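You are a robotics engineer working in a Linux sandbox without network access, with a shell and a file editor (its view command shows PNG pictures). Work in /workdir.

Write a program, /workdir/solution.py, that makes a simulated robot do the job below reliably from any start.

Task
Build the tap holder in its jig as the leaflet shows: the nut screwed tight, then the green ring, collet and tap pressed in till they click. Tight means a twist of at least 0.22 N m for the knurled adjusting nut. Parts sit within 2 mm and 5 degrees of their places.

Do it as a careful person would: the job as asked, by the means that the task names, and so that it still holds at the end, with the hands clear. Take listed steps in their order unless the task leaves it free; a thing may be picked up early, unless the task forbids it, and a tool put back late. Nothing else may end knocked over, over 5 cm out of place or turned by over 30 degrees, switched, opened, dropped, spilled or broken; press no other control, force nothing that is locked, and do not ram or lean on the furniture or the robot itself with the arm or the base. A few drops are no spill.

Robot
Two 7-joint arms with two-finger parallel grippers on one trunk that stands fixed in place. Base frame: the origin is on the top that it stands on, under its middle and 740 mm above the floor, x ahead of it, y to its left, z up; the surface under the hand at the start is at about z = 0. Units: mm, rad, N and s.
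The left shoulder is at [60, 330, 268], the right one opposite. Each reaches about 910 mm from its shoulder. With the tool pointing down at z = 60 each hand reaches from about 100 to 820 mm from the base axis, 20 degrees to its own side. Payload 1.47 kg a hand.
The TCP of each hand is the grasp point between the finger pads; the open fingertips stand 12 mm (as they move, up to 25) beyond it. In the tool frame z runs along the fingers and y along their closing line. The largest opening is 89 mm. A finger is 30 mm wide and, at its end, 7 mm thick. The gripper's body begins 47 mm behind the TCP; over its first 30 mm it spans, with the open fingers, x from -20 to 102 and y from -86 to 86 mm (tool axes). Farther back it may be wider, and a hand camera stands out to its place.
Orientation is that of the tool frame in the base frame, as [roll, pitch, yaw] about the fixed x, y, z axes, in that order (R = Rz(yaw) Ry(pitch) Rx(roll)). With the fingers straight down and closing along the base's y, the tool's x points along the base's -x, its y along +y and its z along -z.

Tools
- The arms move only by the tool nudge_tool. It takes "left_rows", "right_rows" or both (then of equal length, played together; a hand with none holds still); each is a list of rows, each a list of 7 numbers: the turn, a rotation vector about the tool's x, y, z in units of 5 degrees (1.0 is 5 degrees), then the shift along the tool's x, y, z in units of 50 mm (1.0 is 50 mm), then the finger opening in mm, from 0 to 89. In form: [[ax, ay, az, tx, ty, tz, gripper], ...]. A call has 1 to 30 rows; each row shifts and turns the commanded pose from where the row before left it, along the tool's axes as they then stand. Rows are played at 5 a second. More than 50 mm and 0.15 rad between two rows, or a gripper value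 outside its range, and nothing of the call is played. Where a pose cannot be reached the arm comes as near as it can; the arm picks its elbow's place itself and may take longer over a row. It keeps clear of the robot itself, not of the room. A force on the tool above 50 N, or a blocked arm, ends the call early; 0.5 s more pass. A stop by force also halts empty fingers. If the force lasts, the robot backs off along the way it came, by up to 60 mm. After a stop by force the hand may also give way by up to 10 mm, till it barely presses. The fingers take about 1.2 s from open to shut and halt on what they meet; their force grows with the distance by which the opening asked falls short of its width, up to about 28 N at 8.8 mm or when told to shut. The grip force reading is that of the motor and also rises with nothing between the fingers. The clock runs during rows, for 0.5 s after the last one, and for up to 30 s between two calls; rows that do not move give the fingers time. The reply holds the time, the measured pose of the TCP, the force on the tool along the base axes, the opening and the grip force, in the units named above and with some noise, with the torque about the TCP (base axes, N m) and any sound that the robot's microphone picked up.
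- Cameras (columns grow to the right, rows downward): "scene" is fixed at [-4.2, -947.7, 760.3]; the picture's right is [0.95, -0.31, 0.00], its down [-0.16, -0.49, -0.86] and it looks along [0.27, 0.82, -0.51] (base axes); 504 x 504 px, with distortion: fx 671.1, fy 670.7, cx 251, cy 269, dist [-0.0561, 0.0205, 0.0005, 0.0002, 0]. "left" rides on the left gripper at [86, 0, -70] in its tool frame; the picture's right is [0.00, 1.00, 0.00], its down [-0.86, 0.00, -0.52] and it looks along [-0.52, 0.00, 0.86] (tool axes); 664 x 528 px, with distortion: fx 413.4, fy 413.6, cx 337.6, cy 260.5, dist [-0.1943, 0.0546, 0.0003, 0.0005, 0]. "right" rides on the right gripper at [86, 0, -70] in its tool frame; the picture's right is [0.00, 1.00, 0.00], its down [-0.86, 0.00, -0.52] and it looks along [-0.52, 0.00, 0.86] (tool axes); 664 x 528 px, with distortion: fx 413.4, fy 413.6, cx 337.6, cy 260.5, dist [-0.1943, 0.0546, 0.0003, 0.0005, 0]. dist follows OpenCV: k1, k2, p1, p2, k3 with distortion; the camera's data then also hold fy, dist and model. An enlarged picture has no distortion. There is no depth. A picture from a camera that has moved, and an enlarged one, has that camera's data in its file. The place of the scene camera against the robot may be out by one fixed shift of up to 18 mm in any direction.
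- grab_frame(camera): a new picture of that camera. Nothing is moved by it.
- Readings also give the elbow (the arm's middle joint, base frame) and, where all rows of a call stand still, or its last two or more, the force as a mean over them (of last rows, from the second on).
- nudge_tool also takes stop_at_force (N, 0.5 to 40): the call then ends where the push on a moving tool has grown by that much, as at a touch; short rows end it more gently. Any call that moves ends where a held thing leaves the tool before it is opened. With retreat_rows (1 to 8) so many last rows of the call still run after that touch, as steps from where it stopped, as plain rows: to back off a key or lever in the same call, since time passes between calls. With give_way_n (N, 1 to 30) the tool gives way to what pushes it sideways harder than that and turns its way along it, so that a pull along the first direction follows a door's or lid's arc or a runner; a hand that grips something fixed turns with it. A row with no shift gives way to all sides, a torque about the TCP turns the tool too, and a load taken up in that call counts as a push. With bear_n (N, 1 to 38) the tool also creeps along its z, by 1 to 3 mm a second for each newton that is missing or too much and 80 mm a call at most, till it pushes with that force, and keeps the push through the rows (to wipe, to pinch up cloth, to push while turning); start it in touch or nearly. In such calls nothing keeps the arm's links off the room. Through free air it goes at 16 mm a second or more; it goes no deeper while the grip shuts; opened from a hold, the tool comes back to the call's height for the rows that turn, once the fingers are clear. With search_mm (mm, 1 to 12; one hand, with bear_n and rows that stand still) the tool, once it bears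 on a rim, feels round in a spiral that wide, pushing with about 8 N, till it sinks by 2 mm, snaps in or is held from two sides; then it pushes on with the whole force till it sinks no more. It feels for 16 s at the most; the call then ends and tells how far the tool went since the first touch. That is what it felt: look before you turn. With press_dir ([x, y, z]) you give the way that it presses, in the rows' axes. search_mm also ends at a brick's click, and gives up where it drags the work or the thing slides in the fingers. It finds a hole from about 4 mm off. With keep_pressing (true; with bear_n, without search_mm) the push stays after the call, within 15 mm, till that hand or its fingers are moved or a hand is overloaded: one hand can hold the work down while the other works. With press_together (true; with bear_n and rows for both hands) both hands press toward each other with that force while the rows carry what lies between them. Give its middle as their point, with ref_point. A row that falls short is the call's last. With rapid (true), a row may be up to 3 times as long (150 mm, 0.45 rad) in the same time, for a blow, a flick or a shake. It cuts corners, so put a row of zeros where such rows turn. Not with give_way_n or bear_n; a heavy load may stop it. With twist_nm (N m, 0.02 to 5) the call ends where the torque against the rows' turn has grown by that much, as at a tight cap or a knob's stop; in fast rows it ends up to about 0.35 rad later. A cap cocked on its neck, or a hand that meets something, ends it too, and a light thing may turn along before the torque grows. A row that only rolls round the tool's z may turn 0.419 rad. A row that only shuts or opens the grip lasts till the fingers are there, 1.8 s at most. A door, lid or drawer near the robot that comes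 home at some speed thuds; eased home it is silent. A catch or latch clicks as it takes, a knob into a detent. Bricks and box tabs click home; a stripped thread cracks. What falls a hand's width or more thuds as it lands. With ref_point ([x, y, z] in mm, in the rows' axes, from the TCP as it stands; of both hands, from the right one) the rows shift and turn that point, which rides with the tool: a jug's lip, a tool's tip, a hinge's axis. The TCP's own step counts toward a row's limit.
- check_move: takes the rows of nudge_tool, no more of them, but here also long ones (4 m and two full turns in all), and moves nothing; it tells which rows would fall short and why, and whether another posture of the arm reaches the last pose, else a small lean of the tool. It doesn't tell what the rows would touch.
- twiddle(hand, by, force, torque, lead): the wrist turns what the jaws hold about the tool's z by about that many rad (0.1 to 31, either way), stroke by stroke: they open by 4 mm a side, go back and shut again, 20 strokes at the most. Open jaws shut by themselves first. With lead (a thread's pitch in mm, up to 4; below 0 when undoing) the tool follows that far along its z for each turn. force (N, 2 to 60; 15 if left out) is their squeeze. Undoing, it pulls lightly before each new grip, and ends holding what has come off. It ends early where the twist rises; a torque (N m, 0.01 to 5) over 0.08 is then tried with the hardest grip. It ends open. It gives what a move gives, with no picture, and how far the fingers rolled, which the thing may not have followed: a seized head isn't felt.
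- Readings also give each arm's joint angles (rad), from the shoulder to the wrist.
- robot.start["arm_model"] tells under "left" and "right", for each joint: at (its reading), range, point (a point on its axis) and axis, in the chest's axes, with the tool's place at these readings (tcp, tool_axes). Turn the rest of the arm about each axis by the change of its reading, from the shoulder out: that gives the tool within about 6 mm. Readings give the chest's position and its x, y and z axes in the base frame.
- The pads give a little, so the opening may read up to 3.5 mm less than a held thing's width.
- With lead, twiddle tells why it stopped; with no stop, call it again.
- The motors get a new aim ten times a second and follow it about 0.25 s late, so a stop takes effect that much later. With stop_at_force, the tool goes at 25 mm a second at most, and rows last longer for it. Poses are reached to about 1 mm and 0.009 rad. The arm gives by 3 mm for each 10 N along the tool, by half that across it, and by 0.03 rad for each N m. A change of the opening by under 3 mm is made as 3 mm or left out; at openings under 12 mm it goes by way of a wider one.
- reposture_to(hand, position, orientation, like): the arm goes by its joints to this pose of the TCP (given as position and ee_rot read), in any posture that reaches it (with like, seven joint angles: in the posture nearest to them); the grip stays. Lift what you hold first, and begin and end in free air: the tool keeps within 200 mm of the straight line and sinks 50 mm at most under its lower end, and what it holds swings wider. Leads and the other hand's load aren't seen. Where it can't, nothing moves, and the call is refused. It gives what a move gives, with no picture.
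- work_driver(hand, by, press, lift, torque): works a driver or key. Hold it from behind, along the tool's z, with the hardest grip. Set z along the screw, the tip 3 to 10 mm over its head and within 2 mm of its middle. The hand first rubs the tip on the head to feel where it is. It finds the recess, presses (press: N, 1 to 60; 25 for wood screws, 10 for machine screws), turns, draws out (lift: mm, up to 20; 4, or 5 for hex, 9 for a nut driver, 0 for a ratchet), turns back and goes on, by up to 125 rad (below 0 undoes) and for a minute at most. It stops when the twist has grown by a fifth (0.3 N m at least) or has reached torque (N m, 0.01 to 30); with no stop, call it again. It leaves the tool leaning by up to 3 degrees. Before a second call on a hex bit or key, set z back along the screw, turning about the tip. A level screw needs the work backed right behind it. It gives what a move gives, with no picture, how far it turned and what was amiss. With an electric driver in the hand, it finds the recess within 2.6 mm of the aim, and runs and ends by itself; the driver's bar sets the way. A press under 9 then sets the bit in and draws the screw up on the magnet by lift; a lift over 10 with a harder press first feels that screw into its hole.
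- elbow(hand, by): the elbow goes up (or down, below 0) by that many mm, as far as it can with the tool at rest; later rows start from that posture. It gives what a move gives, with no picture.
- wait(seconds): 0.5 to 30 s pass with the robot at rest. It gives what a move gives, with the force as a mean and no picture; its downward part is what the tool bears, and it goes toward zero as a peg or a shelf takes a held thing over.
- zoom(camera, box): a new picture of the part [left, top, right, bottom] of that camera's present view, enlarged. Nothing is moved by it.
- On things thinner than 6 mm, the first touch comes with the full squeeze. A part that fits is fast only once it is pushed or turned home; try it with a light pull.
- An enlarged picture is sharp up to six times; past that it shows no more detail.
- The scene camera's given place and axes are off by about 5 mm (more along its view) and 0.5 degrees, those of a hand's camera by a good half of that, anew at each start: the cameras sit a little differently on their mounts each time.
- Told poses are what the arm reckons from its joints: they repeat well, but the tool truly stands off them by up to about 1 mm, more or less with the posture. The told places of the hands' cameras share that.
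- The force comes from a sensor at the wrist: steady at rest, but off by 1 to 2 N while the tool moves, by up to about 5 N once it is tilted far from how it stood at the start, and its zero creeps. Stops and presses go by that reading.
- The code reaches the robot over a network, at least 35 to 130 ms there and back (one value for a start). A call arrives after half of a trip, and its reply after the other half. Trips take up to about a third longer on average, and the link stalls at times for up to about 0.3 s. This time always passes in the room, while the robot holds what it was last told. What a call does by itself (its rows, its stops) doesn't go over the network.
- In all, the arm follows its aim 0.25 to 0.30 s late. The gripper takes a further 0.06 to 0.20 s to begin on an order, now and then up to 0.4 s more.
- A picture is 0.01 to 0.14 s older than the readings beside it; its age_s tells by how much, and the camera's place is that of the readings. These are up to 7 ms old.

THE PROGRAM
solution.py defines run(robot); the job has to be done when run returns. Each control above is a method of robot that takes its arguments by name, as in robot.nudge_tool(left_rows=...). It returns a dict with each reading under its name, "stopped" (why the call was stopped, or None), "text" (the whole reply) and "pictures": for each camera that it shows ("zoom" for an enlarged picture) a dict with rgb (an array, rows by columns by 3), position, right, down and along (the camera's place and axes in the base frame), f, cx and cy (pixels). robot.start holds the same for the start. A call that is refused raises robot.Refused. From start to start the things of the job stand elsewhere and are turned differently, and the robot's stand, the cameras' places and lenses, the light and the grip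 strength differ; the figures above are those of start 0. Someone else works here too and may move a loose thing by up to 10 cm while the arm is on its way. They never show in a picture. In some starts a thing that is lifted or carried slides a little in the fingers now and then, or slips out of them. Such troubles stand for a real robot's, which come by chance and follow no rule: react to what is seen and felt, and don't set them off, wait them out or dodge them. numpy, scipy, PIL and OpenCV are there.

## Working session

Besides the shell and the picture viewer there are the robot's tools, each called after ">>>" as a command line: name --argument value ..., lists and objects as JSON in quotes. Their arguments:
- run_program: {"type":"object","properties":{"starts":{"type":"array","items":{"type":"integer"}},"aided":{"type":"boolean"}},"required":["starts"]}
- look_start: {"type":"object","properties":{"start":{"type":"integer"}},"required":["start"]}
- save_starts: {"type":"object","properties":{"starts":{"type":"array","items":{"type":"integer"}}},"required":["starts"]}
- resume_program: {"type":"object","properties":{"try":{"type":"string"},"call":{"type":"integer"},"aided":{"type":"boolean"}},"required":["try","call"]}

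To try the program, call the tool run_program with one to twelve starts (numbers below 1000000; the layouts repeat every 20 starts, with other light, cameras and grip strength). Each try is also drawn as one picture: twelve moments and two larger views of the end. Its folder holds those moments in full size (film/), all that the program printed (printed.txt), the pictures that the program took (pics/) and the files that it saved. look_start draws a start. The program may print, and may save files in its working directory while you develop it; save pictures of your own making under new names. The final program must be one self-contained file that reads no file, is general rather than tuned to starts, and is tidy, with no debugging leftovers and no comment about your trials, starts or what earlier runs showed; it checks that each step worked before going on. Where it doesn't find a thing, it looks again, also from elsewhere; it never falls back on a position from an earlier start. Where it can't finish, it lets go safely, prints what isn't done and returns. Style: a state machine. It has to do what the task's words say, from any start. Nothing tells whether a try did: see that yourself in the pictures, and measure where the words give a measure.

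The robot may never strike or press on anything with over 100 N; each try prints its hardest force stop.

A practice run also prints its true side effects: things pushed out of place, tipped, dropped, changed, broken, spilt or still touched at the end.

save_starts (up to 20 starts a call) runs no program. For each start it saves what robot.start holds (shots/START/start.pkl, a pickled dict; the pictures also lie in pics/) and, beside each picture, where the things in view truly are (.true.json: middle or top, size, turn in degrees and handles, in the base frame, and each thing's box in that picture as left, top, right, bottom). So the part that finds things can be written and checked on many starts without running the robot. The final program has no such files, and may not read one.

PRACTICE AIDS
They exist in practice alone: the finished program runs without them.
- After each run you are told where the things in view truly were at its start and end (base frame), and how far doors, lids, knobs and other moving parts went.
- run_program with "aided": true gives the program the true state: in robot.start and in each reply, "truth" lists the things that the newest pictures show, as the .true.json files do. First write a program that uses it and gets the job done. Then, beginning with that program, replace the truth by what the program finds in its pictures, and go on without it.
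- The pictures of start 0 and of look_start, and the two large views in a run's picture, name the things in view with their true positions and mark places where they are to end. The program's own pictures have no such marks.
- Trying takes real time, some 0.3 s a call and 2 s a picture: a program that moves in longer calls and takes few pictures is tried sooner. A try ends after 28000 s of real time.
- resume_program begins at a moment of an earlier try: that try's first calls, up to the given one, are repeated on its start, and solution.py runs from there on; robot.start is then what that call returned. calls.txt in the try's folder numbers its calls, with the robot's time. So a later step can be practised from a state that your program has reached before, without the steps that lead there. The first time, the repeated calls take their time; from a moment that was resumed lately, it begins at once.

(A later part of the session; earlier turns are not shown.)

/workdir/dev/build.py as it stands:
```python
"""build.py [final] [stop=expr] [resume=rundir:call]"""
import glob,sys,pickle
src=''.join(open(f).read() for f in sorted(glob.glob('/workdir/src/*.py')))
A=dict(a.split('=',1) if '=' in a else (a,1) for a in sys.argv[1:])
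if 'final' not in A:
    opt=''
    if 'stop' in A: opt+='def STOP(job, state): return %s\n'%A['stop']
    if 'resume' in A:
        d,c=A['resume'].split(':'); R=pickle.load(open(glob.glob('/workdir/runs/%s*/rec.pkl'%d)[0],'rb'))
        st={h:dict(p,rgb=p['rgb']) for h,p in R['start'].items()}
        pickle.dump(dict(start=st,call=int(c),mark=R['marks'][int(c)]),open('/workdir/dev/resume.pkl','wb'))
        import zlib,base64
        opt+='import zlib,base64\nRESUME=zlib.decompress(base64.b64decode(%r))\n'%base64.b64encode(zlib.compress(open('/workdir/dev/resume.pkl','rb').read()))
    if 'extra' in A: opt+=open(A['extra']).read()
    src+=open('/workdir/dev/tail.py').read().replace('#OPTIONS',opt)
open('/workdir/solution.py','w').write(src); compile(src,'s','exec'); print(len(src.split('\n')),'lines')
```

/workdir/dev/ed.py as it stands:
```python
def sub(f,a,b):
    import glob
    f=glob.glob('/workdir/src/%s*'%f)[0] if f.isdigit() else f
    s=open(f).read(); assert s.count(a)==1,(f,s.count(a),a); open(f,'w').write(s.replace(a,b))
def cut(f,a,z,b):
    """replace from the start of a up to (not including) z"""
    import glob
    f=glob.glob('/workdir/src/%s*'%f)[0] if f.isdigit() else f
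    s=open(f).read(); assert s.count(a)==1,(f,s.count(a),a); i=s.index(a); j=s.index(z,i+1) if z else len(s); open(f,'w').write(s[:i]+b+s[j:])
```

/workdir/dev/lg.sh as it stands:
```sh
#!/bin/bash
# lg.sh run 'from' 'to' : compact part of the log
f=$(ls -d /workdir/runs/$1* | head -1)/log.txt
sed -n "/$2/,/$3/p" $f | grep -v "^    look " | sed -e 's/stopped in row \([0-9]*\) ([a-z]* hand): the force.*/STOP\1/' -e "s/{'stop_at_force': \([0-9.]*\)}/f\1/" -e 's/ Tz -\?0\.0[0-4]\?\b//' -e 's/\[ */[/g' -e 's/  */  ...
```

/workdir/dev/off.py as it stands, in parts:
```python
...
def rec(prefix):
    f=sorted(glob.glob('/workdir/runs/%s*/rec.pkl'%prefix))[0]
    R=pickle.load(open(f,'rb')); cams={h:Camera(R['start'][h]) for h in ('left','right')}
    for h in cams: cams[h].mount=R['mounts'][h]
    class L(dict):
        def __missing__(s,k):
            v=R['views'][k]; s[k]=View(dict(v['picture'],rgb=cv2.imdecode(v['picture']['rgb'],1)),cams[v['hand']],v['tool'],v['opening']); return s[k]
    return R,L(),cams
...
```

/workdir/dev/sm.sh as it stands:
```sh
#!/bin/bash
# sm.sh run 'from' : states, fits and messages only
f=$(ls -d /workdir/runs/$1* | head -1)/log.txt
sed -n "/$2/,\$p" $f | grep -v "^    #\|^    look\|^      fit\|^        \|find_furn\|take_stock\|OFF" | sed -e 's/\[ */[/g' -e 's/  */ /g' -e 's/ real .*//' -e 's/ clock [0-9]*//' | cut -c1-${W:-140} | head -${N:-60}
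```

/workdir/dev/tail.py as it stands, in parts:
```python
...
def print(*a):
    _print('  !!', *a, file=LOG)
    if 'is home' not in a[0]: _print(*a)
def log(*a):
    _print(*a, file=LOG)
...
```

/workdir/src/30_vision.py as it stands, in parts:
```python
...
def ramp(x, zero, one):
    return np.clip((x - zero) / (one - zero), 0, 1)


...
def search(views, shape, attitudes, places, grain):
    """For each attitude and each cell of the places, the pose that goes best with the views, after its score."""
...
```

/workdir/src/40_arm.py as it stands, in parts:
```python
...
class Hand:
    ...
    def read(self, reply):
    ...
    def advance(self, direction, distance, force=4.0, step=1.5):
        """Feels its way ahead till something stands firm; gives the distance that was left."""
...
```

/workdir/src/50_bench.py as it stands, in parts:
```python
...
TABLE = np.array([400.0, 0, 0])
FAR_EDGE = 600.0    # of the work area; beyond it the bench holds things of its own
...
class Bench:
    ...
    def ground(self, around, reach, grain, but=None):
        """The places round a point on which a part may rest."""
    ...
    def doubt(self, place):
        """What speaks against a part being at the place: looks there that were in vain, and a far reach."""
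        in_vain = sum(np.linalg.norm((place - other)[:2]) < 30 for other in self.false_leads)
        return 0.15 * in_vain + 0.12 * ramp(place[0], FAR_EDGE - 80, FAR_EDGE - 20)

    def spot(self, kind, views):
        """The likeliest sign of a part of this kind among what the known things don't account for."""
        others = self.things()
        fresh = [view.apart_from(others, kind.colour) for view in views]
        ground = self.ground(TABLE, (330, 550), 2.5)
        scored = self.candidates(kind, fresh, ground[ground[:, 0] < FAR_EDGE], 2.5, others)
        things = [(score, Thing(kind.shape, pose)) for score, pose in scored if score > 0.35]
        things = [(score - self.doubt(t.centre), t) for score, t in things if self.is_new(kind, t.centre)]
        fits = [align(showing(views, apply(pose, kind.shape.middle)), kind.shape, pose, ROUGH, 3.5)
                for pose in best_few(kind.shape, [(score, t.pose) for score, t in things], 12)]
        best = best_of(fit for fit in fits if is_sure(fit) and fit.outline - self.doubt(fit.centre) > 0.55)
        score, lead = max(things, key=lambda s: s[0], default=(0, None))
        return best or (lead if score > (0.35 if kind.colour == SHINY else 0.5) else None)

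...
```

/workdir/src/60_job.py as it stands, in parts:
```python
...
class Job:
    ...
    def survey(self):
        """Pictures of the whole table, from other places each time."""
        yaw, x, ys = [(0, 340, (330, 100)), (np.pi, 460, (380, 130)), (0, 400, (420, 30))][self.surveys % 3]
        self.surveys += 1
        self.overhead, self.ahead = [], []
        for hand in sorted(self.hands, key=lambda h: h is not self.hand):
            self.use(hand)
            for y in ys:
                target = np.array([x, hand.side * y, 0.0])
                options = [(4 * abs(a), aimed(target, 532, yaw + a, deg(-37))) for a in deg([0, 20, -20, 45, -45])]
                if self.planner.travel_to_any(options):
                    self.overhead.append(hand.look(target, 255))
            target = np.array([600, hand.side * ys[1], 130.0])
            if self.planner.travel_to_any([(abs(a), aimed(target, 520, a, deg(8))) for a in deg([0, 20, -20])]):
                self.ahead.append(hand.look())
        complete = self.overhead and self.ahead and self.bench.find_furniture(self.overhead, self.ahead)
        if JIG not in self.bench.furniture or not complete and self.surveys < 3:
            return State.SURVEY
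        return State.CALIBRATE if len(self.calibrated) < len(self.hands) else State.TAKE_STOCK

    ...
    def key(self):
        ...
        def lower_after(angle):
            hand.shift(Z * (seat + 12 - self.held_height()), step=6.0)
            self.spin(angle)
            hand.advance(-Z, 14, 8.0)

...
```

>>> run_program --starts '[162,164,167,168,171,172,174,177]' --aided true

```text
start 162: the program ran to its end; ended at 1442 s after 863 calls; force stops 0; side effects: none; picture: runs/037_start162/film.png
truly, at the start (base frame, mm): holder body middle [137.0, 107.0, 48.0], turned 16.0 degrees; friction disc middle [328.0, 233.0, 22.0], turned -78.0 degrees; drive ring middle [269.0, 144.0, 25.0], turned -78.0 degrees; friction disc middle [254.0, 218.0, 22.0], turned -78.0 degrees; pressure plate middle [201.0, -319.0, 23.0], turned -93.0 degrees; wave spring middle [343.0, 159.0, 23.0], turned -78.0 degrees; wave spring middle [198.0, -395.0, 23.0], turned -93.0 degrees; slip washer middle [359.0, 85.0, 22.0], turned -78.0 degrees; knurled adjusting nut middle [205.0, -243.0, 26.0], turned -93.0 degrees; size ring middle [393.0, -122.0, 5.0], turned 61.0 degrees; tap collet middle [303.0, -431.0, 20.0], turned 131.0 degrees; machine tap middle [274.0, -398.0, 53.0], turned -93.0 degrees; leaflet middle [540.0, -76.0, 133.0], turned -91.0 degrees; fittings board middle [239.0, -321.0, 16.0], turned -93.0 degrees; ring board middle [306.0, 151.0, 13.0], turned -78.0 degrees; tap box middle [620.0, -520.0, 11.0], turned -86.0 degrees
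truly, at the end (base frame, mm): holder body middle [300.0, -100.0, 63.0], turned 91.0 degrees; friction disc middle [300.0, -100.0, 68.0], turned -50.0 degrees; drive ring middle [300.0, -100.0, 61.0], turned -50.0 degrees; friction disc middle [300.0, -100.0, 55.0], turned -50.0 degrees; pressure plate middle [300.0, -100.0, 72.0], turned -33.0 degrees; wave spring middle [300.0, -100.0, 77.0], turned -73.0 degrees; slip washer middle [300.0, -100.0, 86.0], turned -50.0 degrees; knurled adjusting nut middle [300.0, -100.0, 94.0], turned -80.0 degrees; size ring middle [300.0, -100.0, 106.0], turned 84.0 degrees; machine tap middle [274.0, -398.0, 53.0], turned -93.0 degrees
insert: the part left the fingers
the pressure plate isn't where it seemed to be
insert: the part left the fingers
insert: the part left the fingers
the wave spring stands -4.9 mm from home
insert: the part left the fingers
the green ring isn't where it seemed to be
insert: the part left the fingers
the collet isn't where it seemed to be
the collet isn't where it seemed to be
the collet isn't where it seemed to be
the collet isn't where it seemed to be
not fitted: collet, tap

start 164: the program ran to its end; ended at 1288 s after 821 calls; force stops 0; side effects: none; picture: runs/037_start164/film.png
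truly, at the start (base frame, mm): holder body middle [202.0, 169.0, 48.0], turned -51.0 degrees; friction disc middle [423.0, 257.0, 22.0], turned -88.0 degrees; drive ring middle [350.0, 179.0, 25.0], turned -88.0 degrees; friction disc middle [347.0, 254.0, 22.0], turned -88.0 degrees; pressure plate middle [302.0, -215.0, 23.0], turned -90.0 degrees; wave spring middle [426.0, 181.0, 23.0], turned -88.0 degrees; wave spring middle [302.0, -291.0, 23.0], turned -90.0 degrees; slip washer middle [429.0, 105.0, 22.0], turned -88.0 degrees; knurled adjusting nut middle [302.0, -139.0, 26.0], turned -90.0 degrees; size ring middle [486.0, -238.0, 5.0], turned 75.0 degrees; tap collet middle [233.0, -242.0, 11.0], turned -27.0 degrees; machine tap middle [378.0, -291.0, 53.0], turned -90.0 degrees; fittings board middle [340.0, -215.0, 16.0], turned -90.0 degrees; ring board middle [388.0, 180.0, 13.0], turned -88.0 degrees; leaflet middle [610.0, 63.0, 133.0], turned -84.0 degrees; tap box middle [670.0, -420.0, 11.0], turned -86.0 degrees
truly, at the end (base frame, mm): holder body middle [350.0, 0.0, 63.0], turned -89.0 degrees; friction disc middle [350.0, 1.0, 68.0], turned 70.0 degrees; drive ring middle [350.0, 0.0, 61.0], turned 75.0 degrees; friction disc middle [351.0, 1.0, 55.0], turned -60.0 degrees; pressure plate middle [350.0, 1.0, 72.0], turned -64.0 degrees; wave spring middle [351.0, 0.0, 77.0], turned -115.0 degrees; wave spring middle [351.0, 0.0, 82.0], turned -63.0 degrees; slip washer middle [350.0, 0.0, 86.0], turned -169.0 degrees; knurled adjusting nut middle [350.0, 0.0, 94.0], turned -167.0 degrees; size ring middle [350.0, 0.0, 106.0], turned 102.0 degrees; tap collet middle [350.0, 0.0, 109.0], turned -131.0 degrees; machine tap middle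 [350.0, 0.0, 140.0], turned -62.0 degrees
insert: the part left the fingers
the drive ring isn't where it seemed to be
insert: the part left the fingers
the friction disc isn't where it seemed to be
insert: the part left the fingers
insert: the part left the fingers
the slip washer stands -3.5 mm from home
the slip washer isn't where it seemed to be
the tap holder is built

start 167: the program ran to its end; ended at 1483 s after 952 calls; force stops 0; side effects: none; picture: runs/037_start167/film.png
truly, at the start (base frame, mm): holder body middle [486.0, 84.0, 22.0], turned -64.0 degrees; friction disc middle [248.0, 229.0, 22.0], turned -84.0 degrees; drive ring middle [180.0, 146.0, 25.0], turned -84.0 degrees; friction disc middle [172.0, 221.0, 22.0], turned -84.0 degrees; pressure plate middle [256.0, -233.0, 23.0], turned -100.0 degrees; wave spring middle [256.0, 154.0, 23.0], turned -84.0 degrees; wave spring middle [243.0, -308.0, 23.0], turned -100.0 degrees; slip washer middle [264.0, 78.0, 22.0], turned -84.0 degrees; knurled adjusting nut middle [270.0, -159.0, 26.0], turned -100.0 degrees; size ring middle [297.0, -58.0, 11.0], turned 45.0 degrees; tap collet middle [453.0, -193.0, 11.0], turned 106.0 degrees; machine tap middle [317.0, -322.0, 53.0], turned -100.0 degrees; leaflet middle [633.0, 79.0, 133.0], turned -86.0 degrees; fittings board middle [294.0, -240.0, 16.0], turned -100.0 degrees; ring board middle [218.0, 150.0, 13.0], turned -84.0 degrees; tap box middle [670.0, -420.0, 11.0], turned -86.0 degrees
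truly, at the end (base frame, mm): holder body middle [350.0, 0.0, 63.0], turned 91.0 degrees; drive ring middle [350.0, 1.0, 61.0], turned -56.0 degrees; pressure plate middle [350.0, 0.0, 72.0], turned -43.0 degrees; wave spring middle [351.0, 0.0, 77.0], turned -111.0 degrees; wave spring middle [350.0, 0.0, 82.0], turned -73.0 degrees; slip washer middle [350.0, 0.0, 86.0], turned -136.0 degrees; knurled adjusting nut middle [350.0, 0.0, 94.0], turned -50.0 degrees; size ring middle [350.0, 0.0, 106.0], turned 31.0 degrees; tap collet middle [350.0, 0.0, 109.0], turned -124.0 degrees; machine tap middle [350.0, 0.0, 140.0], turned -75.0 degrees
the holder body didn't go in
the body's dogs didn't find the slots
insert: the part left the fingers
insert: the part left the fingers
the green ring isn't where it seemed to be
the fingers missed the collet
the collet isn't where it seemed to be
insert: the part left the fingers
insert: the part left the fingers
the tap holder is built

start 168: the program ran to its end; ended at 1299 s after 880 calls; force stops 0; side effects: none; picture: runs/037_start168/film.png
truly, at the start (base frame, mm): holder body middle [425.0, 207.0, 48.0], turned -4.0 degrees; friction disc middle [286.0, 269.0, 22.0], turned -73.0 degrees; drive ring middle [236.0, 174.0, 25.0], turned -73.0 degrees; friction disc middle [213.0, 247.0, 22.0], turned -73.0 degrees; pressure plate middle [264.0, -213.0, 23.0], turned -82.0 degrees; wave spring middle [308.0, 197.0, 23.0], turned -73.0 degrees; wave spring middle [274.0, -288.0, 23.0], turned -82.0 degrees; slip washer middle [331.0, 124.0, 22.0], turned -73.0 degrees; knurled adjusting nut middle [254.0, -137.0, 26.0], turned -82.0 degrees; size ring middle [446.0, -295.0, 5.0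], turned -156.0 degrees; tap collet middle [211.0, 17.0, 11.0], turned -14.0 degrees; machine tap middle [350.0, -278.0, 53.0], turned -82.0 degrees; leaflet middle [590.0, 92.0, 133.0], turned -92.0 degrees; fittings board middle [302.0, -208.0, 16.0], turned -82.0 degrees; ring board middle [272.0, 185.0, 13.0], turned -73.0 degrees; tap box middle [670.0, -420.0, 11.0], turned -86.0 degrees
truly, at the end (base frame, mm): holder body middle [350.0, 0.0, 63.0], turned -89.0 degrees; drive ring middle [350.0, -1.0, 61.0], turned -44.0 degrees; pressure plate middle [350.0, 0.0, 72.0], turned -54.0 degrees; wave spring middle [350.0, 0.0, 77.0], turned -99.0 degrees; wave spring middle [350.0, 0.0, 82.0], turned -85.0 degrees; slip washer middle [350.0, 0.0, 86.0], turned -45.0 degrees; knurled adjusting nut middle [350.0, 0.0, 94.0], turned -152.0 degrees; size ring middle [350.0, 0.0, 106.0], turned -126.0 degrees; tap collet middle [350.0, 0.0, 109.0], turned -9.0 degrees; machine tap middle [350.0, 0.0, 140.0], turned -55.0 degrees
insert: the part left the fingers
insert: the part left the fingers
the fingers missed the green ring
the green ring isn't where it seemed to be
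insert: the part left the fingers
set_down: the part left the fingers
the collet isn't where it seemed to be
insert: the part left the fingers
the tap holder is built

start 171: the program ran to its end; ended at 1183 s after 775 calls; force stops 0; side effects: none; picture: runs/037_start171/film.png
truly, at the start (base frame, mm): holder body middle [366.0, 76.0, 48.0], turned -14.0 degrees; friction disc middle [400.0, 321.0, 22.0], turned -98.0 degrees; drive ring middle [314.0, 256.0, 25.0], turned -98.0 degrees; friction disc middle [324.0, 331.0, 22.0], turned -98.0 degrees; pressure plate middle [194.0, -188.0, 23.0], turned -69.0 degrees; wave spring middle [389.0, 245.0, 23.0], turned -98.0 degrees; wave spring middle [221.0, -259.0, 23.0], turned -69.0 degrees; slip washer middle [379.0, 170.0, 22.0], turned -98.0 degrees; knurled adjusting nut middle [167.0, -117.0, 26.0], turned -69.0 degrees; size ring middle [461.0, -112.0, 5.0], turned 70.0 degrees; tap collet middle [455.0, -53.0, 11.0], turned -105.0 degrees; machine tap middle [292.0, -233.0, 53.0], turned -69.0 degrees; ring board middle [352.0, 251.0, 13.0], turned -98.0 degrees; leaflet middle [648.0, 65.0, 133.0], turned -81.0 degrees; fittings board middle [229.0, -175.0, 16.0], turned -69.0 degrees
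truly, at the end (base frame, mm): holder body middle [350.0, 1.0, 63.0], turned -89.0 degrees; friction disc middle [350.0, 0.0, 55.0], turned -82.0 degrees; drive ring middle [350.0, 0.0, 61.0], turned -67.0 degrees; friction disc middle [350.0, 0.0, 68.0], turned -126.0 degrees; pressure plate middle [351.0, 1.0, 72.0], turned -97.0 degrees; wave spring middle [350.0, 0.0, 77.0], turned -69.0 degrees; wave spring middle [351.0, 0.0, 82.0], turned -42.0 degrees; slip washer middle [351.0, 1.0, 86.0], turned -126.0 degrees; knurled adjusting nut middle [350.0, 1.0, 94.0], turned -116.0 degrees; size ring middle [350.0, 1.0, 106.0], turned 30.0 degrees; tap collet middle [350.0, 1.0, 109.0], turned -15.0 degrees; machine tap middle [350.0, 1.0, 140.0], turned -97.0 degrees
insert: the part left the fingers
insert: the part left the fingers
the green ring didn't go in
insert: the part left the fingers
the collet isn't where it seemed to be
insert: the part left the fingers
the tap holder is built

start 172: the program ran to its end; ended at 1239 s after 769 calls; force stops 0; side effects: none; picture: runs/037_start172/film.png
truly, at the start (base frame, mm): holder body middle [234.0, -136.0, 48.0], turned -149.0 degrees; friction disc middle [232.0, 185.0, 22.0], turned -78.0 degrees; drive ring middle [173.0, 96.0, 25.0], turned -78.0 degrees; friction disc middle [158.0, 170.0, 22.0], turned -78.0 degrees; pressure plate middle [440.0, -330.0, 23.0], turned -91.0 degrees; wave spring middle [247.0, 111.0, 23.0], turned -78.0 degrees; wave spring middle [438.0, -406.0, 23.0], turned -91.0 degrees; slip washer middle [263.0, 37.0, 22.0], turned -78.0 degrees; knurled adjusting nut middle [441.0, -254.0, 26.0], turned -91.0 degrees; size ring middle [338.0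, -234.0, 5.0], turned -132.0 degrees; tap collet middle [350.0, -151.0, 20.0], turned -91.0 degrees; machine tap middle [514.0, -407.0, 53.0], turned -91.0 degrees; leaflet middle [567.0, 67.0, 133.0], turned -106.0 degrees; ring board middle [210.0, 103.0, 13.0], turned -78.0 degrees; fittings board middle [478.0, -330.0, 16.0], turned -91.0 degrees; tap box middle [670.0, -520.0, 11.0], turned -86.0 degrees
truly, at the end (base frame, mm): holder body middle [350.0, -100.0, 63.0], turned -89.0 degrees; friction disc middle [351.0, -100.0, 55.0], turned -106.0 degrees; drive ring middle [350.0, -101.0, 61.0], turned -50.0 degrees; pressure plate middle [350.0, -100.0, 72.0], turned -63.0 degrees; wave spring middle [350.0, -100.0, 77.0], turned -107.0 degrees; wave spring middle [350.0, -100.0, 82.0], turned -64.0 degrees; slip washer middle [350.0, -100.0, 86.0], turned -53.0 degrees; knurled adjusting nut middle [350.0, -100.0, 94.0], turned -60.0 degrees; size ring middle [350.0, -100.0, 106.0], turned 109.0 degrees; tap collet middle [350.0, -100.0, 109.0], turned -73.0 degrees; machine tap middle [350.0, -100.0, 140.0], turned -121.0 degrees
insert: the part left the fingers
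insert: the part left the fingers
insert: the part left the fingers
the adjusting nut isn't where it seemed to be
insert: the part left the fingers
the tap holder is built

start 174: the program ran to its end; ended at 1318 s after 743 calls; force stops 0; side effects: cl size on the floor; picture: runs/037_start174/film.png
truly, at the start (base frame, mm): holder body middle [204.0, 376.0, 48.0], turned 49.0 degrees; friction disc middle [328.0, 226.0, 22.0], turned -111.0 degrees; drive ring middle [229.0, 183.0, 25.0], turned -111.0 degrees; friction disc middle [257.0, 254.0, 22.0], turned -111.0 degrees; pressure plate middle [231.0, -211.0, 23.0], turned -111.0 degrees; wave spring middle [300.0, 155.0, 23.0], turned -111.0 degrees; wave spring middle [204.0, -282.0, 23.0], turned -111.0 degrees; slip washer middle [272.0, 85.0, 22.0], turned -111.0 degrees; knurled adjusting nut middle [257.0, -140.0, 26.0], turned -111.0 degrees; size ring middle [370.0, -149.0, 13.0], turned 55.0 degrees; tap collet middle [329.0, -320.0, 11.0], turned -149.0 degrees; machine tap middle [275.0, -309.0, 53.0], turned -111.0 degrees; leaflet middle [633.0, 16.0, 133.0], turned -87.0 degrees; fittings board middle [266.0, -225.0, 16.0], turned -111.0 degrees; ring board middle [265.0, 169.0, 13.0], turned -111.0 degrees; tap box middle [670.0, -420.0, 11.0], turned -86.0 degrees
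truly, at the end (base frame, mm): holder body middle [350.0, 0.0, 63.0], turned 91.0 degrees; friction disc middle [350.0, -1.0, 55.0], turned 161.0 degrees; drive ring middle [350.0, -1.0, 61.0], turned -111.0 degrees; friction disc middle [351.0, -1.0, 68.0], turned -82.0 degrees; pressure plate middle [350.0, -1.0, 72.0], turned -106.0 degrees; wave spring middle [350.0, 0.0, 77.0], turned -82.0 degrees; slip washer middle [350.0, 0.0, 86.0], turned -86.0 degrees; knurled adjusting nut middle [350.0, 0.0, 94.0], turned -159.0 degrees; size ring middle [-1982.0, -1039.0, -722.0], turned 32.0 degrees; tap collet middle [329.0, -320.0, 11.0], turned -149.0 degrees; machine tap middle [274.0, -310.0, 53.0], turned -111.0 degrees
the body's dogs didn't find the slots
insert: the part left the fingers
insert: the part left the fingers
insert: the part left the fingers
insert: the part left the fingers
the green ring isn't where it seemed to be
not fitted: green ring, collet, tap

start 177: the program ran to its end; ended at 1399 s after 875 calls; force stops 0; side effects: none; picture: runs/037_start177/film.png
truly, at the start (base frame, mm): holder body middle [121.0, 189.0, 48.0], turned -66.0 degrees; friction disc middle [377.0, 302.0, 22.0], turned -77.0 degrees; drive ring middle [320.0, 210.0, 25.0], turned -77.0 degrees; friction disc middle [303.0, 284.0, 22.0], turned -77.0 degrees; pressure plate middle [389.0, -251.0, 23.0], turned -94.0 degrees; wave spring middle [394.0, 228.0, 23.0], turned -77.0 degrees; wave spring middle [384.0, -327.0, 23.0], turned -94.0 degrees; slip washer middle [412.0, 154.0, 22.0], turned -77.0 degrees; knurled adjusting nut middle [394.0, -175.0, 26.0], turned -94.0 degrees; size ring middle [392.0, -47.0, 15.0], turned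 58.0 degrees; tap collet middle [453.0, -18.0, 11.0], turned 131.0 degrees; machine tap middle [460.0, -332.0, 53.0], turned -94.0 degrees; ring board middle [357.0, 219.0, 13.0], turned -77.0 degrees; fittings board middle [427.0, -254.0, 16.0], turned -94.0 degrees; leaflet middle [630.0, 139.0, 133.0], turned -88.0 degrees
truly, at the end (base frame, mm): holder body middle [350.0, 0.0, 63.0], turned 91.0 degrees; friction disc middle [350.0, 1.0, 68.0], turned 113.0 degrees; drive ring middle [350.0, 0.0, 61.0], turned -104.0 degrees; friction disc middle [350.0, 0.0, 55.0], turned -19.0 degrees; pressure plate middle [351.0, 0.0, 72.0], turned -65.0 degrees; wave spring middle [350.0, 0.0, 77.0], turned -47.0 degrees; wave spring middle [350.0, 0.0, 82.0], turned -64.0 degrees; slip washer middle [350.0, 0.0, 86.0], turned -50.0 degrees; knurled adjusting nut middle [350.0, 0.0, 94.0], turned 107.0 degrees; size ring middle [350.0, 0.0, 106.0], turned 116.0 degrees; tap collet middle [350.0, 0.0, 109.0], turned 95.0 degrees; machine tap middle [350.0, 0.0, 140.0], turned -66.0 degrees
the body's dogs didn't find the slots
insert: the part left the fingers
insert: the part left the fingers
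the friction disc stands -4.3 mm from home
the friction disc isn't where it seemed to be
insert: the part left the fingers
insert: the part left the fingers
the adjusting nut isn't where it seemed to be
insert: the part left the fingers
the tap holder is built
```

```bash
cd /workdir && N=40 W=130 dev/sm.sh 037_start162 'DROP collet'; cat > dev/t_where.py <<'EOF'
exec(open('/workdir/dev/off.py').read())
R,V,cams=rec(sys.argv[1]); last=None
for i,v in enumerate(R['views']):
    for t in v['truth'] or []:
        if sys.argv[2] in t['name']:
            c=t.get('centre') or t.get('middle')
            if c!=last: print(i,v['state'],c,t.get('tilt')); last=c
EOF
ulimit -v 3000000; timeout 60 python3 dev/t_where.py 037_start162 collet; for s in 167 174 177; do echo "--- $s"; N=34 W=135 dev/lg.sh 037_start$s '== KEY' 'find the slots' | grep -v OFF; done
```

```text
 DROP collet [314.4 -448.9 84.5]
 !! insert: the part left the fingers
== RECOVER collet call 684 tries 2
== FIND collet call 686 tries 3
 make_out None t0.8
 !! the collet isn't where it seemed to be
 spot collet collet [323.6 -255. 25.9] ax[0.91 0. -0.42] (0.00 0.00) t2.0
== FIND collet call 702 tries 4
 make_out None t1.0
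 !! the collet isn't where it seemed to be
== SURVEY collet call 711 tries 5
== TAKE_STOCK collet call 726 tries 5
 spot collet collet [596.3 447.7 15.9] ax[-0.89 -0.17 -0.42] (0.00 0.00) t3.6
== FIND collet call 726 tries 6
 make_out None t0.9
 !! the collet isn't where it seemed to be
 spot collet None t1.7
== FIND collet call 740 tries 7
== SURVEY collet call 740 tries 8
== TAKE_STOCK collet call 756 tries 8
 spot collet collet [588.5 482.5 10.3] ax[0.97 0. 0.22] (0.00 0.00) t3.0
== FIND collet call 756 tries 9
 make_out None t0.9
 !! the collet isn't where it seemed to be
== SURVEY collet call 766 tries 10
== TAKE_STOCK collet call 780 tries 10
 spot collet None t3.1
== SURVEY collet call 780 tries 11
== TAKE_STOCK collet call 795 tries 11
 spot collet None t3.3
== SURVEY collet call 795 tries 12
== TAKE_STOCK collet call 808 tries 12
 spot collet None t3.2
== SURVEY collet call 808 tries 13
== TAKE_STOCK collet call 823 tries 13
 spot collet None t2.9
== SURVEY collet call 823 tries 14
== TAKE_STOCK collet call 836 tries 14
 spot collet None t3.4
== SURVEY collet call 836 tries 15
0 SURVEY holder body [303.0, -431.0, 20.0] 77
35 FIND pressure plate [301.0, -433.0, 20.0] 77
86 FIND collet [354.0, -640.0, 11.0] 90
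--- 167
== KEY holder body call 134 clock 226 tries 3 real 297 cpu 51
 #135 l n2 [345.7 2.3 116.8] r[0.1 11.5 159.9] w22.7 F [0. -0.3 -3.4] 
 #136 l n10 [346.4 -1.9 117.1] r[-0.2 11.4 -140.1] w22.7 F [-0.2 -0.5 -3.4] 
 #137 l n10 [346.7 -1.6 115.1] r[-0.1 11.5 -140.1] w22.7 F [0.6 -0.3 -3.3] f8.0 STOP5
 #138 l n8 [346.7 -1.5 115.1] r[-0.1 11.5 -140.2] w22.7 F [0.7 0.3 -2.8] f8.0 STOP4
 #139 l n1 [346.1 -1.7 116.9] r[0. 11.6 -140.1] w22.7 F [1.4 -0.5 -3.8] 
 #140 l n10 [349.8 -3.4 116.2] r[0. 11.5 -79.9] w22.7 F [0.2 -0.5 -3.4] 
 #141 l n10 [349.5 -3.4 115.2] r[0. 11.5 -80. ] w22.7 F [-0.1 -0.5 -2.8] f8.0 STOP5
 #142 l n9 [349.5 -3.4 115.2] r[0. 11.5 -80. ] w22.7 F [-0.1 -0.3 -2.6] f8.0 STOP4
 #143 l n1 [349.6 -3. 117.3] r[0. 11.5 -80. ] w22.7 F [0.2 -0.7 -3.3] 
 #144 l n14 [346.2 0.4 117.4] r[-0.2 11.2 -169.9] w22.7 F [0.4 -0.5 -3.4] 
 #145 l n10 [346.9 0.3 114.6] r[-0.2 11.2 -169.8] w22.7 F [0.4 -0.8 -2.9] f8.0 STOP6
 #146 l n8 [346.5 0.3 114.7] r[-0.1 11.3 -170.3] w22.7 F [0.7 -0.5 -2.3] f8.0 STOP5
 !! the body's dogs didn't find the slots
== KEY holder body call 186 clock 297 tries 4 real 366 cpu 56
 #187 l n1 [349.7 1.7 119.9] r[0.3 -0.2 92.1] w22.7 F [0.4 -0.7 -2.9] 
 #188 l n10 [350.2 1.5 119.2] r[0.2 -0.4 32.1] w22.7 F [0.5 -1. -3.2] 
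 #189 l n10 [349.9 1.2 107.5] r[0.2 -0.4 32.1] w22.7 F [-0.5 -2.3 1.5] f8.0 
 #190 l n1 [349.9 1.3 107.5] r[0.2 -0.4 32.2] w22.7 F [0.2 -2.6 0.6] 
 #191 l n30 [349.7 1.4 107.4] r[0.1 0.2 78.9] w22.7 F [0.7 -3.3 -0.8] {'twist_nm': 0.12} 
 #192 l n26 [349.5 1.5 107.4] r[0.2 0. 88.9] w22.7 F [0.1 -1.5 -2.5] {'twist_nm': 0.12} stopped in row 9 (left hand): the torque grew b
 #193 l n9 [349.8 1.3 107.6] r[0.3 -0.2 74.8] w22.7 F [0.9 -1.2 -3.4] {'twist_nm': 0.12} 
 #194 l n2 [349.6 1.5 118.7] r[0.5 -0.3 74.9] w22.7 F [0.4 -0.5 -3.2] 
 #195 l n11 [349.3 0.9 118.9] r[0.2 -0.1 143.2] w22.7 F [0.6 -0.5 -2.7] 
 #196 l n10 [349. 0.6 107.5] r[0.1 0. 143.1] w22.7 F [0.1 0.2 1.9] Tz 0.05 f8.0 
 #197 l n1 [348.8 1. 107.5] r[0.1 0. 143.1] w22.7 F [0.5 -2. 0.1] 
 #198 l n30 [348.7 1.1 107.5] r[0.1 0. 144.3] w22.7 F [0.7 -1.7 -2.7] {'twist_nm': 0.12} stopped in row 3 (left hand): the torque grew 
 #199 l n9 [348.8 1.5 107.6] r[0.1 0. 142.8] w22.7 F [0.2 -0.8 -3.2] {'twist_nm': 0.12} stopped in row 3 (left hand): the torque grew b
 #200 l n2 [348.8 1.4 107.6] r[0.1 0. 142.8] w22.7 F [0.2 -1. -2.9] f4.0 STOP2
 #201 l n1 [348.8 1.4 107.6] r[0.1 0. 142.8] w37.6 F [0.2 -0.7 -0.5] 
 #202 l n4 [348.8 1.5 154. ] r[0.1 0.1 142.8] w37.6 F [0.6 -0.7 -0.1] 
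== CHECK holder body call 202 clock 329 tries 4 real 399 cpu 56
 #203 l n2 [350. 0.7 149.5] r[0.1 0. 142.8] w37.6 F [0.3 -0.5 -0.1] 
 #204 l n1 [349.3 0.5 149.7] r[0.1 0. 142.8] w0.0 F [0.5 -0.6 -0.1] 
--- 174
== KEY holder body call 95 clock 157 tries 2 real 238 cpu 46
 #96 l n1 [357.5 -1.6 107. ] r[-0.1 -17.6 167.9] w22.8 F [0.4 -0.2 -2.3] 
 #97 l n30 [357.6 1.4 107.4] r[-0.1 -17.5 -170.9] w22.8 F [-0.4 0.2 -2.6] {'twist_nm': 0.12} stopped in row 15 (left hand): the torque 
 #98 l n9 [357.8 -1. 107.2] r[-0.1 -17.5 175. ] w22.8 F [0.3 0. -2.5] {'twist_nm': 0.12} 
 #99 l n3 [357.9 -1.2 119.7] r[-0.1 -17.5 175.1] w22.8 F [0. 0.1 -2.7] 
 #100 l n11 [354.2 6.7 119.8] r[-0.2 -17.4 -117.6] w22.8 F [-0.9 0.6 -2.3] Tz 0.05 
 #101 l n10 [354.3 6.5 110.6] r[-0.2 -17.4 -117.7] w22.8 F [-1. 0.6 -1.9] Tz 0.06 f8.0 STOP10
 #102 l n4 [354.1 6.9 110.1] r[-0.2 -17.4 -117.7] w22.8 F [-0.9 0.6 -2.4] Tz 0.06 f8.0 STOP4
 #103 l n2 [354.2 7.7 119.8] r[-0.2 -17.5 -117.7] w22.8 F [-0.9 0.5 -2.5] 
 #104 l n1 [354.4 7.2 119.5] r[-0.2 -17.4 -120.3] w22.8 F [-1. 0.7 -2.4] Tz 0.06 
 #105 l n10 [354.3 6.6 111.2] r[-0.1 -17.4 -120.2] w22.8 F [-0.5 0.9 -1.7] Tz 0.08 f8.0 STOP10
 #106 l n4 [354.5 6.2 111. ] r[-0.2 -17.4 -120.3] w22.8 F [-0.5 0.8 -1.9] Tz 0.07 f8.0 STOP4
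 #107 l n2 [354.5 6.9 119.7] r[-0.2 -17.4 -120.3] w22.8 F [-0.7 0.6 -2.2] Tz 0.05 
 #108 l n1 [354.4 6.7 120. ] r[-0.2 -17.4 -115. ] w22.8 F [-1.1 0.7 -2.2] Tz 0.05 
 #109 l n10 [354. 6.8 110.5] r[-0.2 -17.5 -115.4] w22.8 F [-0.7 0.8 -2. ] Tz 0.05 f8.0 STOP10
 #110 l n3 [354. 7. 110.5] r[-0.3 -17.5 -115.3] w22.8 F [-0.7 0.9 -1.7] Tz 0.06 f8.0 STOP3
 #111 l n2 [353.5 7. 119.9] r[-0.2 -17.6 -115.3] w22.8 F [-0.7 0.5 -2.3] 
 #112 l n2 [355.2 6.7 119.8] r[-0.3 -17.4 -122.4] w22.8 F [-0.9 0.7 -2.5] Tz 0.06 
 #113 l n10 [354.9 6.3 112.2] r[-0.3 -17.4 -122.4] w22.8 F [-0.4 0.5 -1.7] Tz 0.07 f8.0 STOP9
 #114 l n5 [354.9 6. 112.1] r[-0.3 -17.4 -122.4] w22.8 F [-0.5 0.6 -1.5] Tz 0.07 f8.0 STOP4
 #115 l n2 [354.7 6.6 119.3] r[-0.2 -17.5 -122.4] w22.8 F [-1. 0.2 -2.2] Tz 0.05 
 #116 l n2 [353.7 6.8 119.3] r[-0.4 -17.4 -112.7] w22.8 F [-0.8 0.7 -2.3] Tz 0.06 
 #117 l n10 [353.7 6.9 111.3] r[-0.3 -17.4 -112.8] w22.8 F [-0.8 0.8 -1.6] f8.0 STOP10
 #118 l n4 [353.7 7. 111.2] r[-0.3 -17.3 -112.8] w22.8 F [-0.7 0.8 -1.5] f8.0 STOP4
 !! the body's dogs didn't find the slots
== KEY holder body call 126 clock 211 tries 2 real 297 cpu 47
 #127 l n1 [357.6 0.3 107.7] r[-0. -17.7 -174.5] w22.8 F [0. 0.3 -2.7] 
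 #128 l n30 [356.9 1.2 108.4] r[-0. -17.6 -167.5] w22.8 F [0.1 0.6 -2.4] {'twist_nm': 0.12} stopped in row 7 (left hand): the torque gr
 #129 l n9 [357.4 -0.4 108.3] r[-0.1 -17.4 178.5] w22.8 F [0. 0.1 -2.9] {'twist_nm': 0.12} 
 #130 l n2 [357.3 -0.2 118.7] r[-0.1 -17.4 178.5] w22.8 F [-0.2 -0.1 -2.9] 
 #131 l n11 [353.8 5.4 119. ] r[-0.1 -17.5 -114.1] w22.8 F [-1.4 1.1 -2. ] Tz 0.05 
 #132 l n10 [353.7 5.8 107.1] r[-0. -17.6 -114.1] w22.8 F [-2.6 1.7 3. ] Tz 0.08 f8.0 
 #133 l n1 [353.6 5.9 107.1] r[-0. -17.7 -114.2] w22.8 F [-1.4 0.7 0.9] Tz 0.08 
 #134 l n30 [353.2 6.3 107. ] r[0. -17.7 -111.7] w22.8 F [-0.9 0.6 -1.6] Tz 0.05 {'twist_nm': 0.12} stopped in row 4 (left hand): the t
--- 177
== KEY holder body call 94 clock 173 tries 2 real 240 cpu 45
 #95 l n2 [350.4 -8.8 118.3] r[0.1 -18.2 92.1] w22.7 F [-0.2 -0.1 -2.7] 
 #96 l n10 [342.6 -4.7 117.9] r[0.1 -18.2 32.1] w22.7 F [0.1 -0.2 -2.9] 
 #97 l n10 [343.2 -4.9 106.7] r[0.1 -18.1 32.2] w22.7 F [-0.2 1.1 2.9] f8.0 
 #98 l n1 [342.8 -4.5 106.6] r[-0.1 -18.2 32.3] w22.7 F [1.5 -0.6 0.4] Tz 0.05 
 #99 l n30 [343.4 -5.8 106.6] r[-0.1 -18.4 44. ] w22.7 F [0.2 -0.3 -1.8] {'twist_nm': 0.12} stopped in row 10 (left hand): the torque g
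 #100 l n9 [342.8 -4.2 107. ] r[-0.3 -18.3 30.1] w22.7 F [0. -0.3 -2.6] {'twist_nm': 0.12} 
 #101 l n2 [342.7 -4.7 117.3] r[-0.3 -18.3 30.1] w22.7 F [0.2 -0.5 -2.8] 
 #102 l n11 [350.3 -9. 117.3] r[-0.2 -18.4 97.3] w22.7 F [0.4 -0.3 -3.1] 
 #103 l n10 [350.9 -9.5 115.9] r[-0.2 -18.4 97.4] w22.7 F [0.8 -0.8 -2.5] f8.0 STOP6
 #104 l n9 [351.1 -9.6 115.8] r[-0.2 -18.4 97.4] w22.7 F [1.2 -0.6 -2.5] f8.0 STOP4
 #105 l n1 [350.3 -8.9 118. ] r[-0.2 -18.4 97.4] w22.7 F [0.7 -0.8 -2.7] 
 #106 l n1 [350.1 -8.8 118. ] r[-0.2 -18.4 94.8] w22.7 F [0.1 -0.4 -2.9] 
 #107 l n10 [350.6 -9.1 116.8] r[-0.2 -18.4 94.9] w22.7 F [0.1 -0.6 -2. ] f8.0 STOP5
 #108 l n9 [350.8 -9.3 116.6] r[-0.2 -18.5 95.1] w22.7 F [0.1 -0.6 -2.4] f8.0 STOP5
 #109 l n1 [350.3 -8.8 117.9] r[-0.2 -18.4 94.6] w22.7 F [-0.1 -0.2 -2.7] 
 #110 l n1 [351.4 -9.3 118.1] r[-0.2 -18.4 99.8] w22.7 F [-0.1 -1. -2.9] 
 #111 l n10 [351.3 -9.2 112. ] r[-0.2 -18.4 99.7] w22.7 F [0. -0.2 -2.6] f8.0 STOP8
 #112 l n6 [351.3 -9.2 112. ] r[-0.2 -18.4 99.7] w22.7 F [-0.1 -0.2 -2.7] f8.0 STOP5
 #113 l n2 [351.4 -8.3 117.8] r[-0.2 -18.3 99.7] w22.7 F [0.6 -0.8 -2.7] 
 #114 l n2 [349.9 -8.5 118.1] r[-0.1 -18.2 92.5] w22.7 F [2.2 -0.7 -2.7] 
 #115 l n10 [350.2 -8.4 117.7] r[0.1 -18.4 92.4] w22.7 F [1.5 -0.3 -2.3] f8.0 STOP5
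 #116 l n1 [350.2 -8.5 117.8] r[0.1 -18.4 92.4] w22.7 F [0.9 -0.3 -2.7] 
 #117 l n2 [351.1 -8.1 118.3] r[-0.1 -18.4 102.4] w22.7 F [2.2 -0.9 -2.8] 
 #118 l n10 [351.7 -8.4 116.5] r[-0.1 -18.6 102.1] w22.7 F [0.8 -1.3 -1.7] f8.0 STOP6
 #119 l n9 [351.6 -8.5 116.5] r[-0.2 -18.5 102.1] w22.7 F [1.2 -1.1 -1.3] f8.0 STOP5
 !! the body's dogs didn't find the slots
== KEY holder body call 128 clock 228 tries 2 real 301 cpu 47
 #129 l n1 [359. -3.8 111.8] r[0.5 -20.1 160.3] w22.7 F [0.4 -0.4 0.3] 
 #130 l n30 [358.4 4.6 111.6] r[0.5 -20.2 -152.6] w22.7 F [0. -0.2 0.1] {'twist_nm': 0.12} 
 #131 l n26 [355.7 7.2 111.8] r[0.6 -20.2 -133.4] w22.7 F [-0.3 -1.1 -1.8] {'twist_nm': 0.12} stopped in row 14 (left hand): the torque
 #132 l n9 [358.3 5.4 111.7] r[0.3 -20.3 -147.4] w22.7 F [-0.5 -0.3 -2. ] {'twist_nm': 0.12} 
 #133 l n3 [358. 5.1 123.4] r[0.4 -20.3 -147.4] w22.7 F [-0.6 -0.5 -3.2] 
```

```bash
cd /workdir && cat > dev/t_key.py <<'EOF'
import glob,re,sys
for f in sorted(glob.glob('/workdir/runs/%s_*/log.txt'%sys.argv[1])):
    s=open(f).read(); out=[]
    for m in re.finditer(r'== KEY(.*?)\n(?===)',s,re.S):
        b=m.group(1); r=re.search(r'r\[\s*(\S+)\s+(\S+)',b); zs=[]
        L=[l for l in b.split('\n') if l.strip().startswith('#')]
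        for l,n in zip(L,L[1:]+['']):
            if 'stop_at_force' in l and 'stop_at_force' not in n: zs.append(re.search(r'\[\s*\S+\s+\S+\s+([\d.]+)',l).group(1))
        out.append('lean %s %s %s'%(r.group(2),' '.join(zs),'FAIL' if 'find the slots' in b else 'ok'))
    if out: print(f.split('/')[3],' | '.join(out))
EOF
python3 dev/t_key.py '03[1-7]'; grep -n "bear_n\|give_way" dev/x_ins.py dev/variants.py dev/e*.py | head
```

```text
031_start108 lean -0.3 107.8 108. ok
031_start115 lean -0.2 113.9 113.9 120.6 FAIL | lean 2.3 121. 115. 114.5 114.5 ok
031_start117 lean 7.4 108.8 108.7 108.6 ok
031_start118 lean -0.1 107.3 107.6 ok
031_start119 lean -12. 107.9 111.3 111.9 112.3 112.9 113. FAIL | lean -12. 108.1 108.3 108. ok
031_start120 lean -11.5 115.1 107.8 108. 108. ok
031_start124 lean -11.6 107.8 107.7 108. ok
031_start127 lean 7. 115.7 108.8 109. 108.7 ok
033_start145 lean -15.3 105.5 105.6 ok
033_start146 lean -0.7 108.2 108.1 ok
033_start149 lean 0.2 107.3 107.3 ok
033_start150 lean 0.2 114.2 108.5 108.7 108.6 ok
033_start153 lean 11.2 108.2 108.1 ok
033_start156 lean -0.3 115.4 108.3 108.4 108.4 ok
036_start149 lean 0. 115.2 108.3 108.1 107.9 ok
037_start162 lean -0.1 108.1 107.9 ok
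037_start164 lean -11.9 106.8 106.9 107. ok
037_start167 lean 11.5 115.1 115.2 114.7 FAIL | lean -0.2 107.5 107.5 107.6 ok
037_start168 lean -0.2 108. 107.9 107.8 ok
037_start171 lean -0.2 107.5 107.3 107.6 ok
037_start172 lean -0.2 108.1 108.3 108.1 ok
037_start174 lean -17.6 110.1 111. 110.5 112.1 111.2 FAIL | lean -17.7 107.1 107.2 ok
037_start177 lean -18.2 106.7 115.8 116.6 112. 117.7 116.5 FAIL | lean -20.1 111.5 111.6 ok
dev/x_ins.py:19:        for name, twist, dither, step, how in (('A', 0, 0, 1.5, {}), ('B', .07, 0, 1, {}), ('C', 0, 0, 1, dict(give_way_n=2)), ('D', 0, .9, .7, {}), ('E', .07, 0, 1, dict(give_way_n=2))):
dev/e11.py:5:    for off,kw in (((0,0),dict(give_way_n=2)),((0,0),{}),((1.5,0),dict(give_way_n=2)),((-1.5,0),dict(give_way_n=2)),((0,1.5),dict(give_way_n=2)),((0,-1.5),dict(give_way_n=2)),((0,3),dict(search_mm=5))):
dev/e11.py:11:            try: r=hold(g,h,0,8,bear_n=7,press_dir=dn,**kw)
dev/e9.py:13:        r=hold(g,h,0,8,bear_n=f)
```

```bash
cd /workdir && cat > /tmp/e.py <<'EOF'
exec(open('/workdir/dev/ed.py').read())
sub('60',"hand.advance(-Z, 14, 8.0)","hand.advance(-Z, 14, 16.0)")
sub('50',"ground = self.ground(TABLE, (330, 550), 2.5)","ground = self.ground(TABLE, (330, 740), 2.5)")
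sub('50',"return 0.15 * in_vain + 0.12 * ramp(place[0], FAR_EDGE - 80, FAR_EDGE - 20)","return 0.15 * in_vain + 0.12 * ramp(max(place[0], abs(place[1])), FAR_EDGE - 80, FAR_EDGE - 20)")
sub('60',"(0, 400, (420, 30))]","(0, 400, (520, 30))]")
EOF
python3 /tmp/e.py; python3 dev/build.py resume=037_start177:94 stop="job.tries>3 or len(job.steps)<12"
```

```text
1972 lines
```

>>> resume_program --try "037_start177" --call 94

```text
start 177: the program ran to its end; ended at 322 s after 93 calls; force stops 0; side effects: none; picture: runs/038_start177/film.png
truly, at the start (base frame, mm): holder body middle [121.0, 189.0, 48.0], turned -66.0 degrees; friction disc middle [377.0, 302.0, 22.0], turned -77.0 degrees; drive ring middle [320.0, 210.0, 25.0], turned -77.0 degrees; friction disc middle [303.0, 284.0, 22.0], turned -77.0 degrees; pressure plate middle [389.0, -251.0, 23.0], turned -94.0 degrees; wave spring middle [394.0, 228.0, 23.0], turned -77.0 degrees; wave spring middle [384.0, -327.0, 23.0], turned -94.0 degrees; slip washer middle [412.0, 154.0, 22.0], turned -77.0 degrees; knurled adjusting nut middle [394.0, -175.0, 26.0], turned -94.0 degrees; size ring middle [392.0, -47.0, 15.0], turned 58.0 degrees; tap collet middle [453.0, -18.0, 11.0], turned 131.0 degrees; machine tap middle [460.0, -332.0, 53.0], turned -94.0 degrees; ring board middle [357.0, 219.0, 13.0], turned -77.0 degrees; fittings board middle [427.0, -254.0, 16.0], turned -94.0 degrees; leaflet middle [630.0, 139.0, 133.0], turned -88.0 degrees
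truly, at the end (base frame, mm): holder body middle [350.0, -1.0, 63.0], turned 90.0 degrees; friction disc middle [377.0, 302.0, 22.0], turned -77.0 degrees; drive ring middle [320.0, 210.0, 25.0], turned -77.0 degrees; friction disc middle [303.0, 284.0, 22.0], turned -77.0 degrees; pressure plate middle [389.0, -251.0, 23.0], turned -94.0 degrees; wave spring middle [394.0, 228.0, 23.0], turned -77.0 degrees; wave spring middle [384.0, -327.0, 23.0], turned -94.0 degrees; slip washer middle [412.0, 154.0, 22.0], turned -77.0 degrees; knurled adjusting nut middle [394.0, -175.0, 26.0], turned -94.0 degrees; size ring middle [392.0, -47.0, 15.0], turned 58.0 degrees; tap collet middle [453.0, -18.0, 11.0], turned 131.0 degrees; machine tap middle [460.0, -332.0, 53.0], turned -94.0 degrees; ring board middle [357.0, 219.0, 13.0], turned -77.0 degrees; fittings board middle [427.0, -254.0, 16.0], turned -94.0 degrees; leaflet middle [630.0, 139.0, 133.0], turned -88.0 degrees
the body's dogs didn't find the slots
```

```bash
cd /workdir && N=30 W=135 dev/lg.sh 038_start177 '== KEY' 'CHECK' | grep -v OFF; python3 dev/build.py resume=037_start167:134 stop="job.tries>1 or len(job.steps)<12"
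```

```text
== KEY holder body call 94 clock 0 tries 1 real 92 cpu 1
 #95 l n2 [350.2 -8.7 118.2] r[0. -18.2 92.1] w22.7 F [0.1 0. -2.8] 
 #96 l n10 [342.5 -5.3 118. ] r[0.1 -18.2 31.8] w22.7 F [0. -0.6 -2.5] 
 #97 l n10 [343.6 -4.7 106.6] r[-0. -18.1 31.9] w22.7 F [0. 0.8 2.4] f16.0 
 #98 l n1 [342.6 -4.2 106.5] r[-0.1 -18.2 32. ] w22.7 F [1.1 0. 0.5] 
 #99 l n30 [343.5 -5.8 106.7] r[-0.1 -18.5 44.3] w22.7 F [0.1 0.1 -2. ] {'twist_nm': 0.12} stopped in row 10 (left hand): the torque gr
 #100 l n9 [342.2 -4.5 106.4] r[-0.1 -18.4 30.1] w22.7 F [0.3 -0.2 -2.9] {'twist_nm': 0.12} 
 #101 l n2 [342.3 -5. 118.3] r[-0.1 -18.4 30.1] w22.7 F [0.3 -0.3 -2.8] 
 #102 l n11 [350.4 -9.2 117.6] r[-0.2 -18.5 97.6] w22.7 F [1.1 -0.1 -3.1] 
 #103 l n10 [350.8 -9.5 115.1] r[0. -18.6 97.8] w22.7 F [0. -0.3 -3. ] f16.0 STOP10
 #104 l n8 [351.2 -9.7 111.1] r[-0.1 -18.6 97.8] w22.7 F [-0.1 -0.3 -2.5] f16.0 STOP8
 #105 l n5 [351.1 -9.6 111. ] r[-0.1 -18.6 97.8] w22.7 F [-0.3 -0.1 -2. ] f16.0 STOP5
 #106 l n2 [350.6 -9.5 118. ] r[-0.1 -18.6 97.8] w22.7 F [0. -0.4 -2.9] 
 #107 l n1 [350.3 -9.7 118.1] r[-0.2 -18.5 94.8] w22.7 F [0.4 0. -3.1] 
 #108 l n10 [350.9 -10.1 115.3] r[-0.2 -18.5 95.2] w22.7 F [1.4 -0.7 -2.1] f16.0 STOP10
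 #109 l n8 [350.8 -9.8 110.6] r[-0.2 -18.6 95.3] w22.7 F [0.1 2.2 10.6] f16.0 
 #110 l n2 [350.4 -8.9 111.1] r[-0.3 -18.5 95.3] w22.7 F [2.1 -1.1 -3.3] 
 #111 l n1 [351.1 -9.3 111.3] r[-0. -18.6 99.7] w22.7 F [1.3 -0.6 -2.8] Tz -0.2 
 #112 l n10 [351.5 -9.1 110.7] r[0. -18.6 100.2] w22.7 F [0.6 -0.6 -2.4] f16.0 STOP8
 #113 l n2 [351. -9.1 117.7] r[-0.1 -18.7 100.2] w22.7 F [0.4 0.1 -3.2] 
 #114 l n2 [350. -9.3 117.5] r[-0.1 -18.6 92.6] w22.7 F [0.1 -0.5 -3. ] 
 #115 l n10 [350.9 -10.5 115.4] r[-0.2 -18.5 92.7] w22.7 F [1.2 -0.4 -1.7] f16.0 STOP10
 #116 l n8 [350.7 -10.4 114.6] r[-0.2 -18.5 92.7] w22.7 F [1.4 -0.5 -0.9] f16.0 STOP8
 #117 l n8 [350.5 -9.6 109.2] r[-0.2 -18.7 92.9] w22.7 F [-0.6 2.2 10.3] f16.0 
 #118 l n2 [349.9 -8.5 111.6] r[-0.2 -18.6 92.8] w22.7 F [2.2 -0.4 -3.5] 
1972 lines
```

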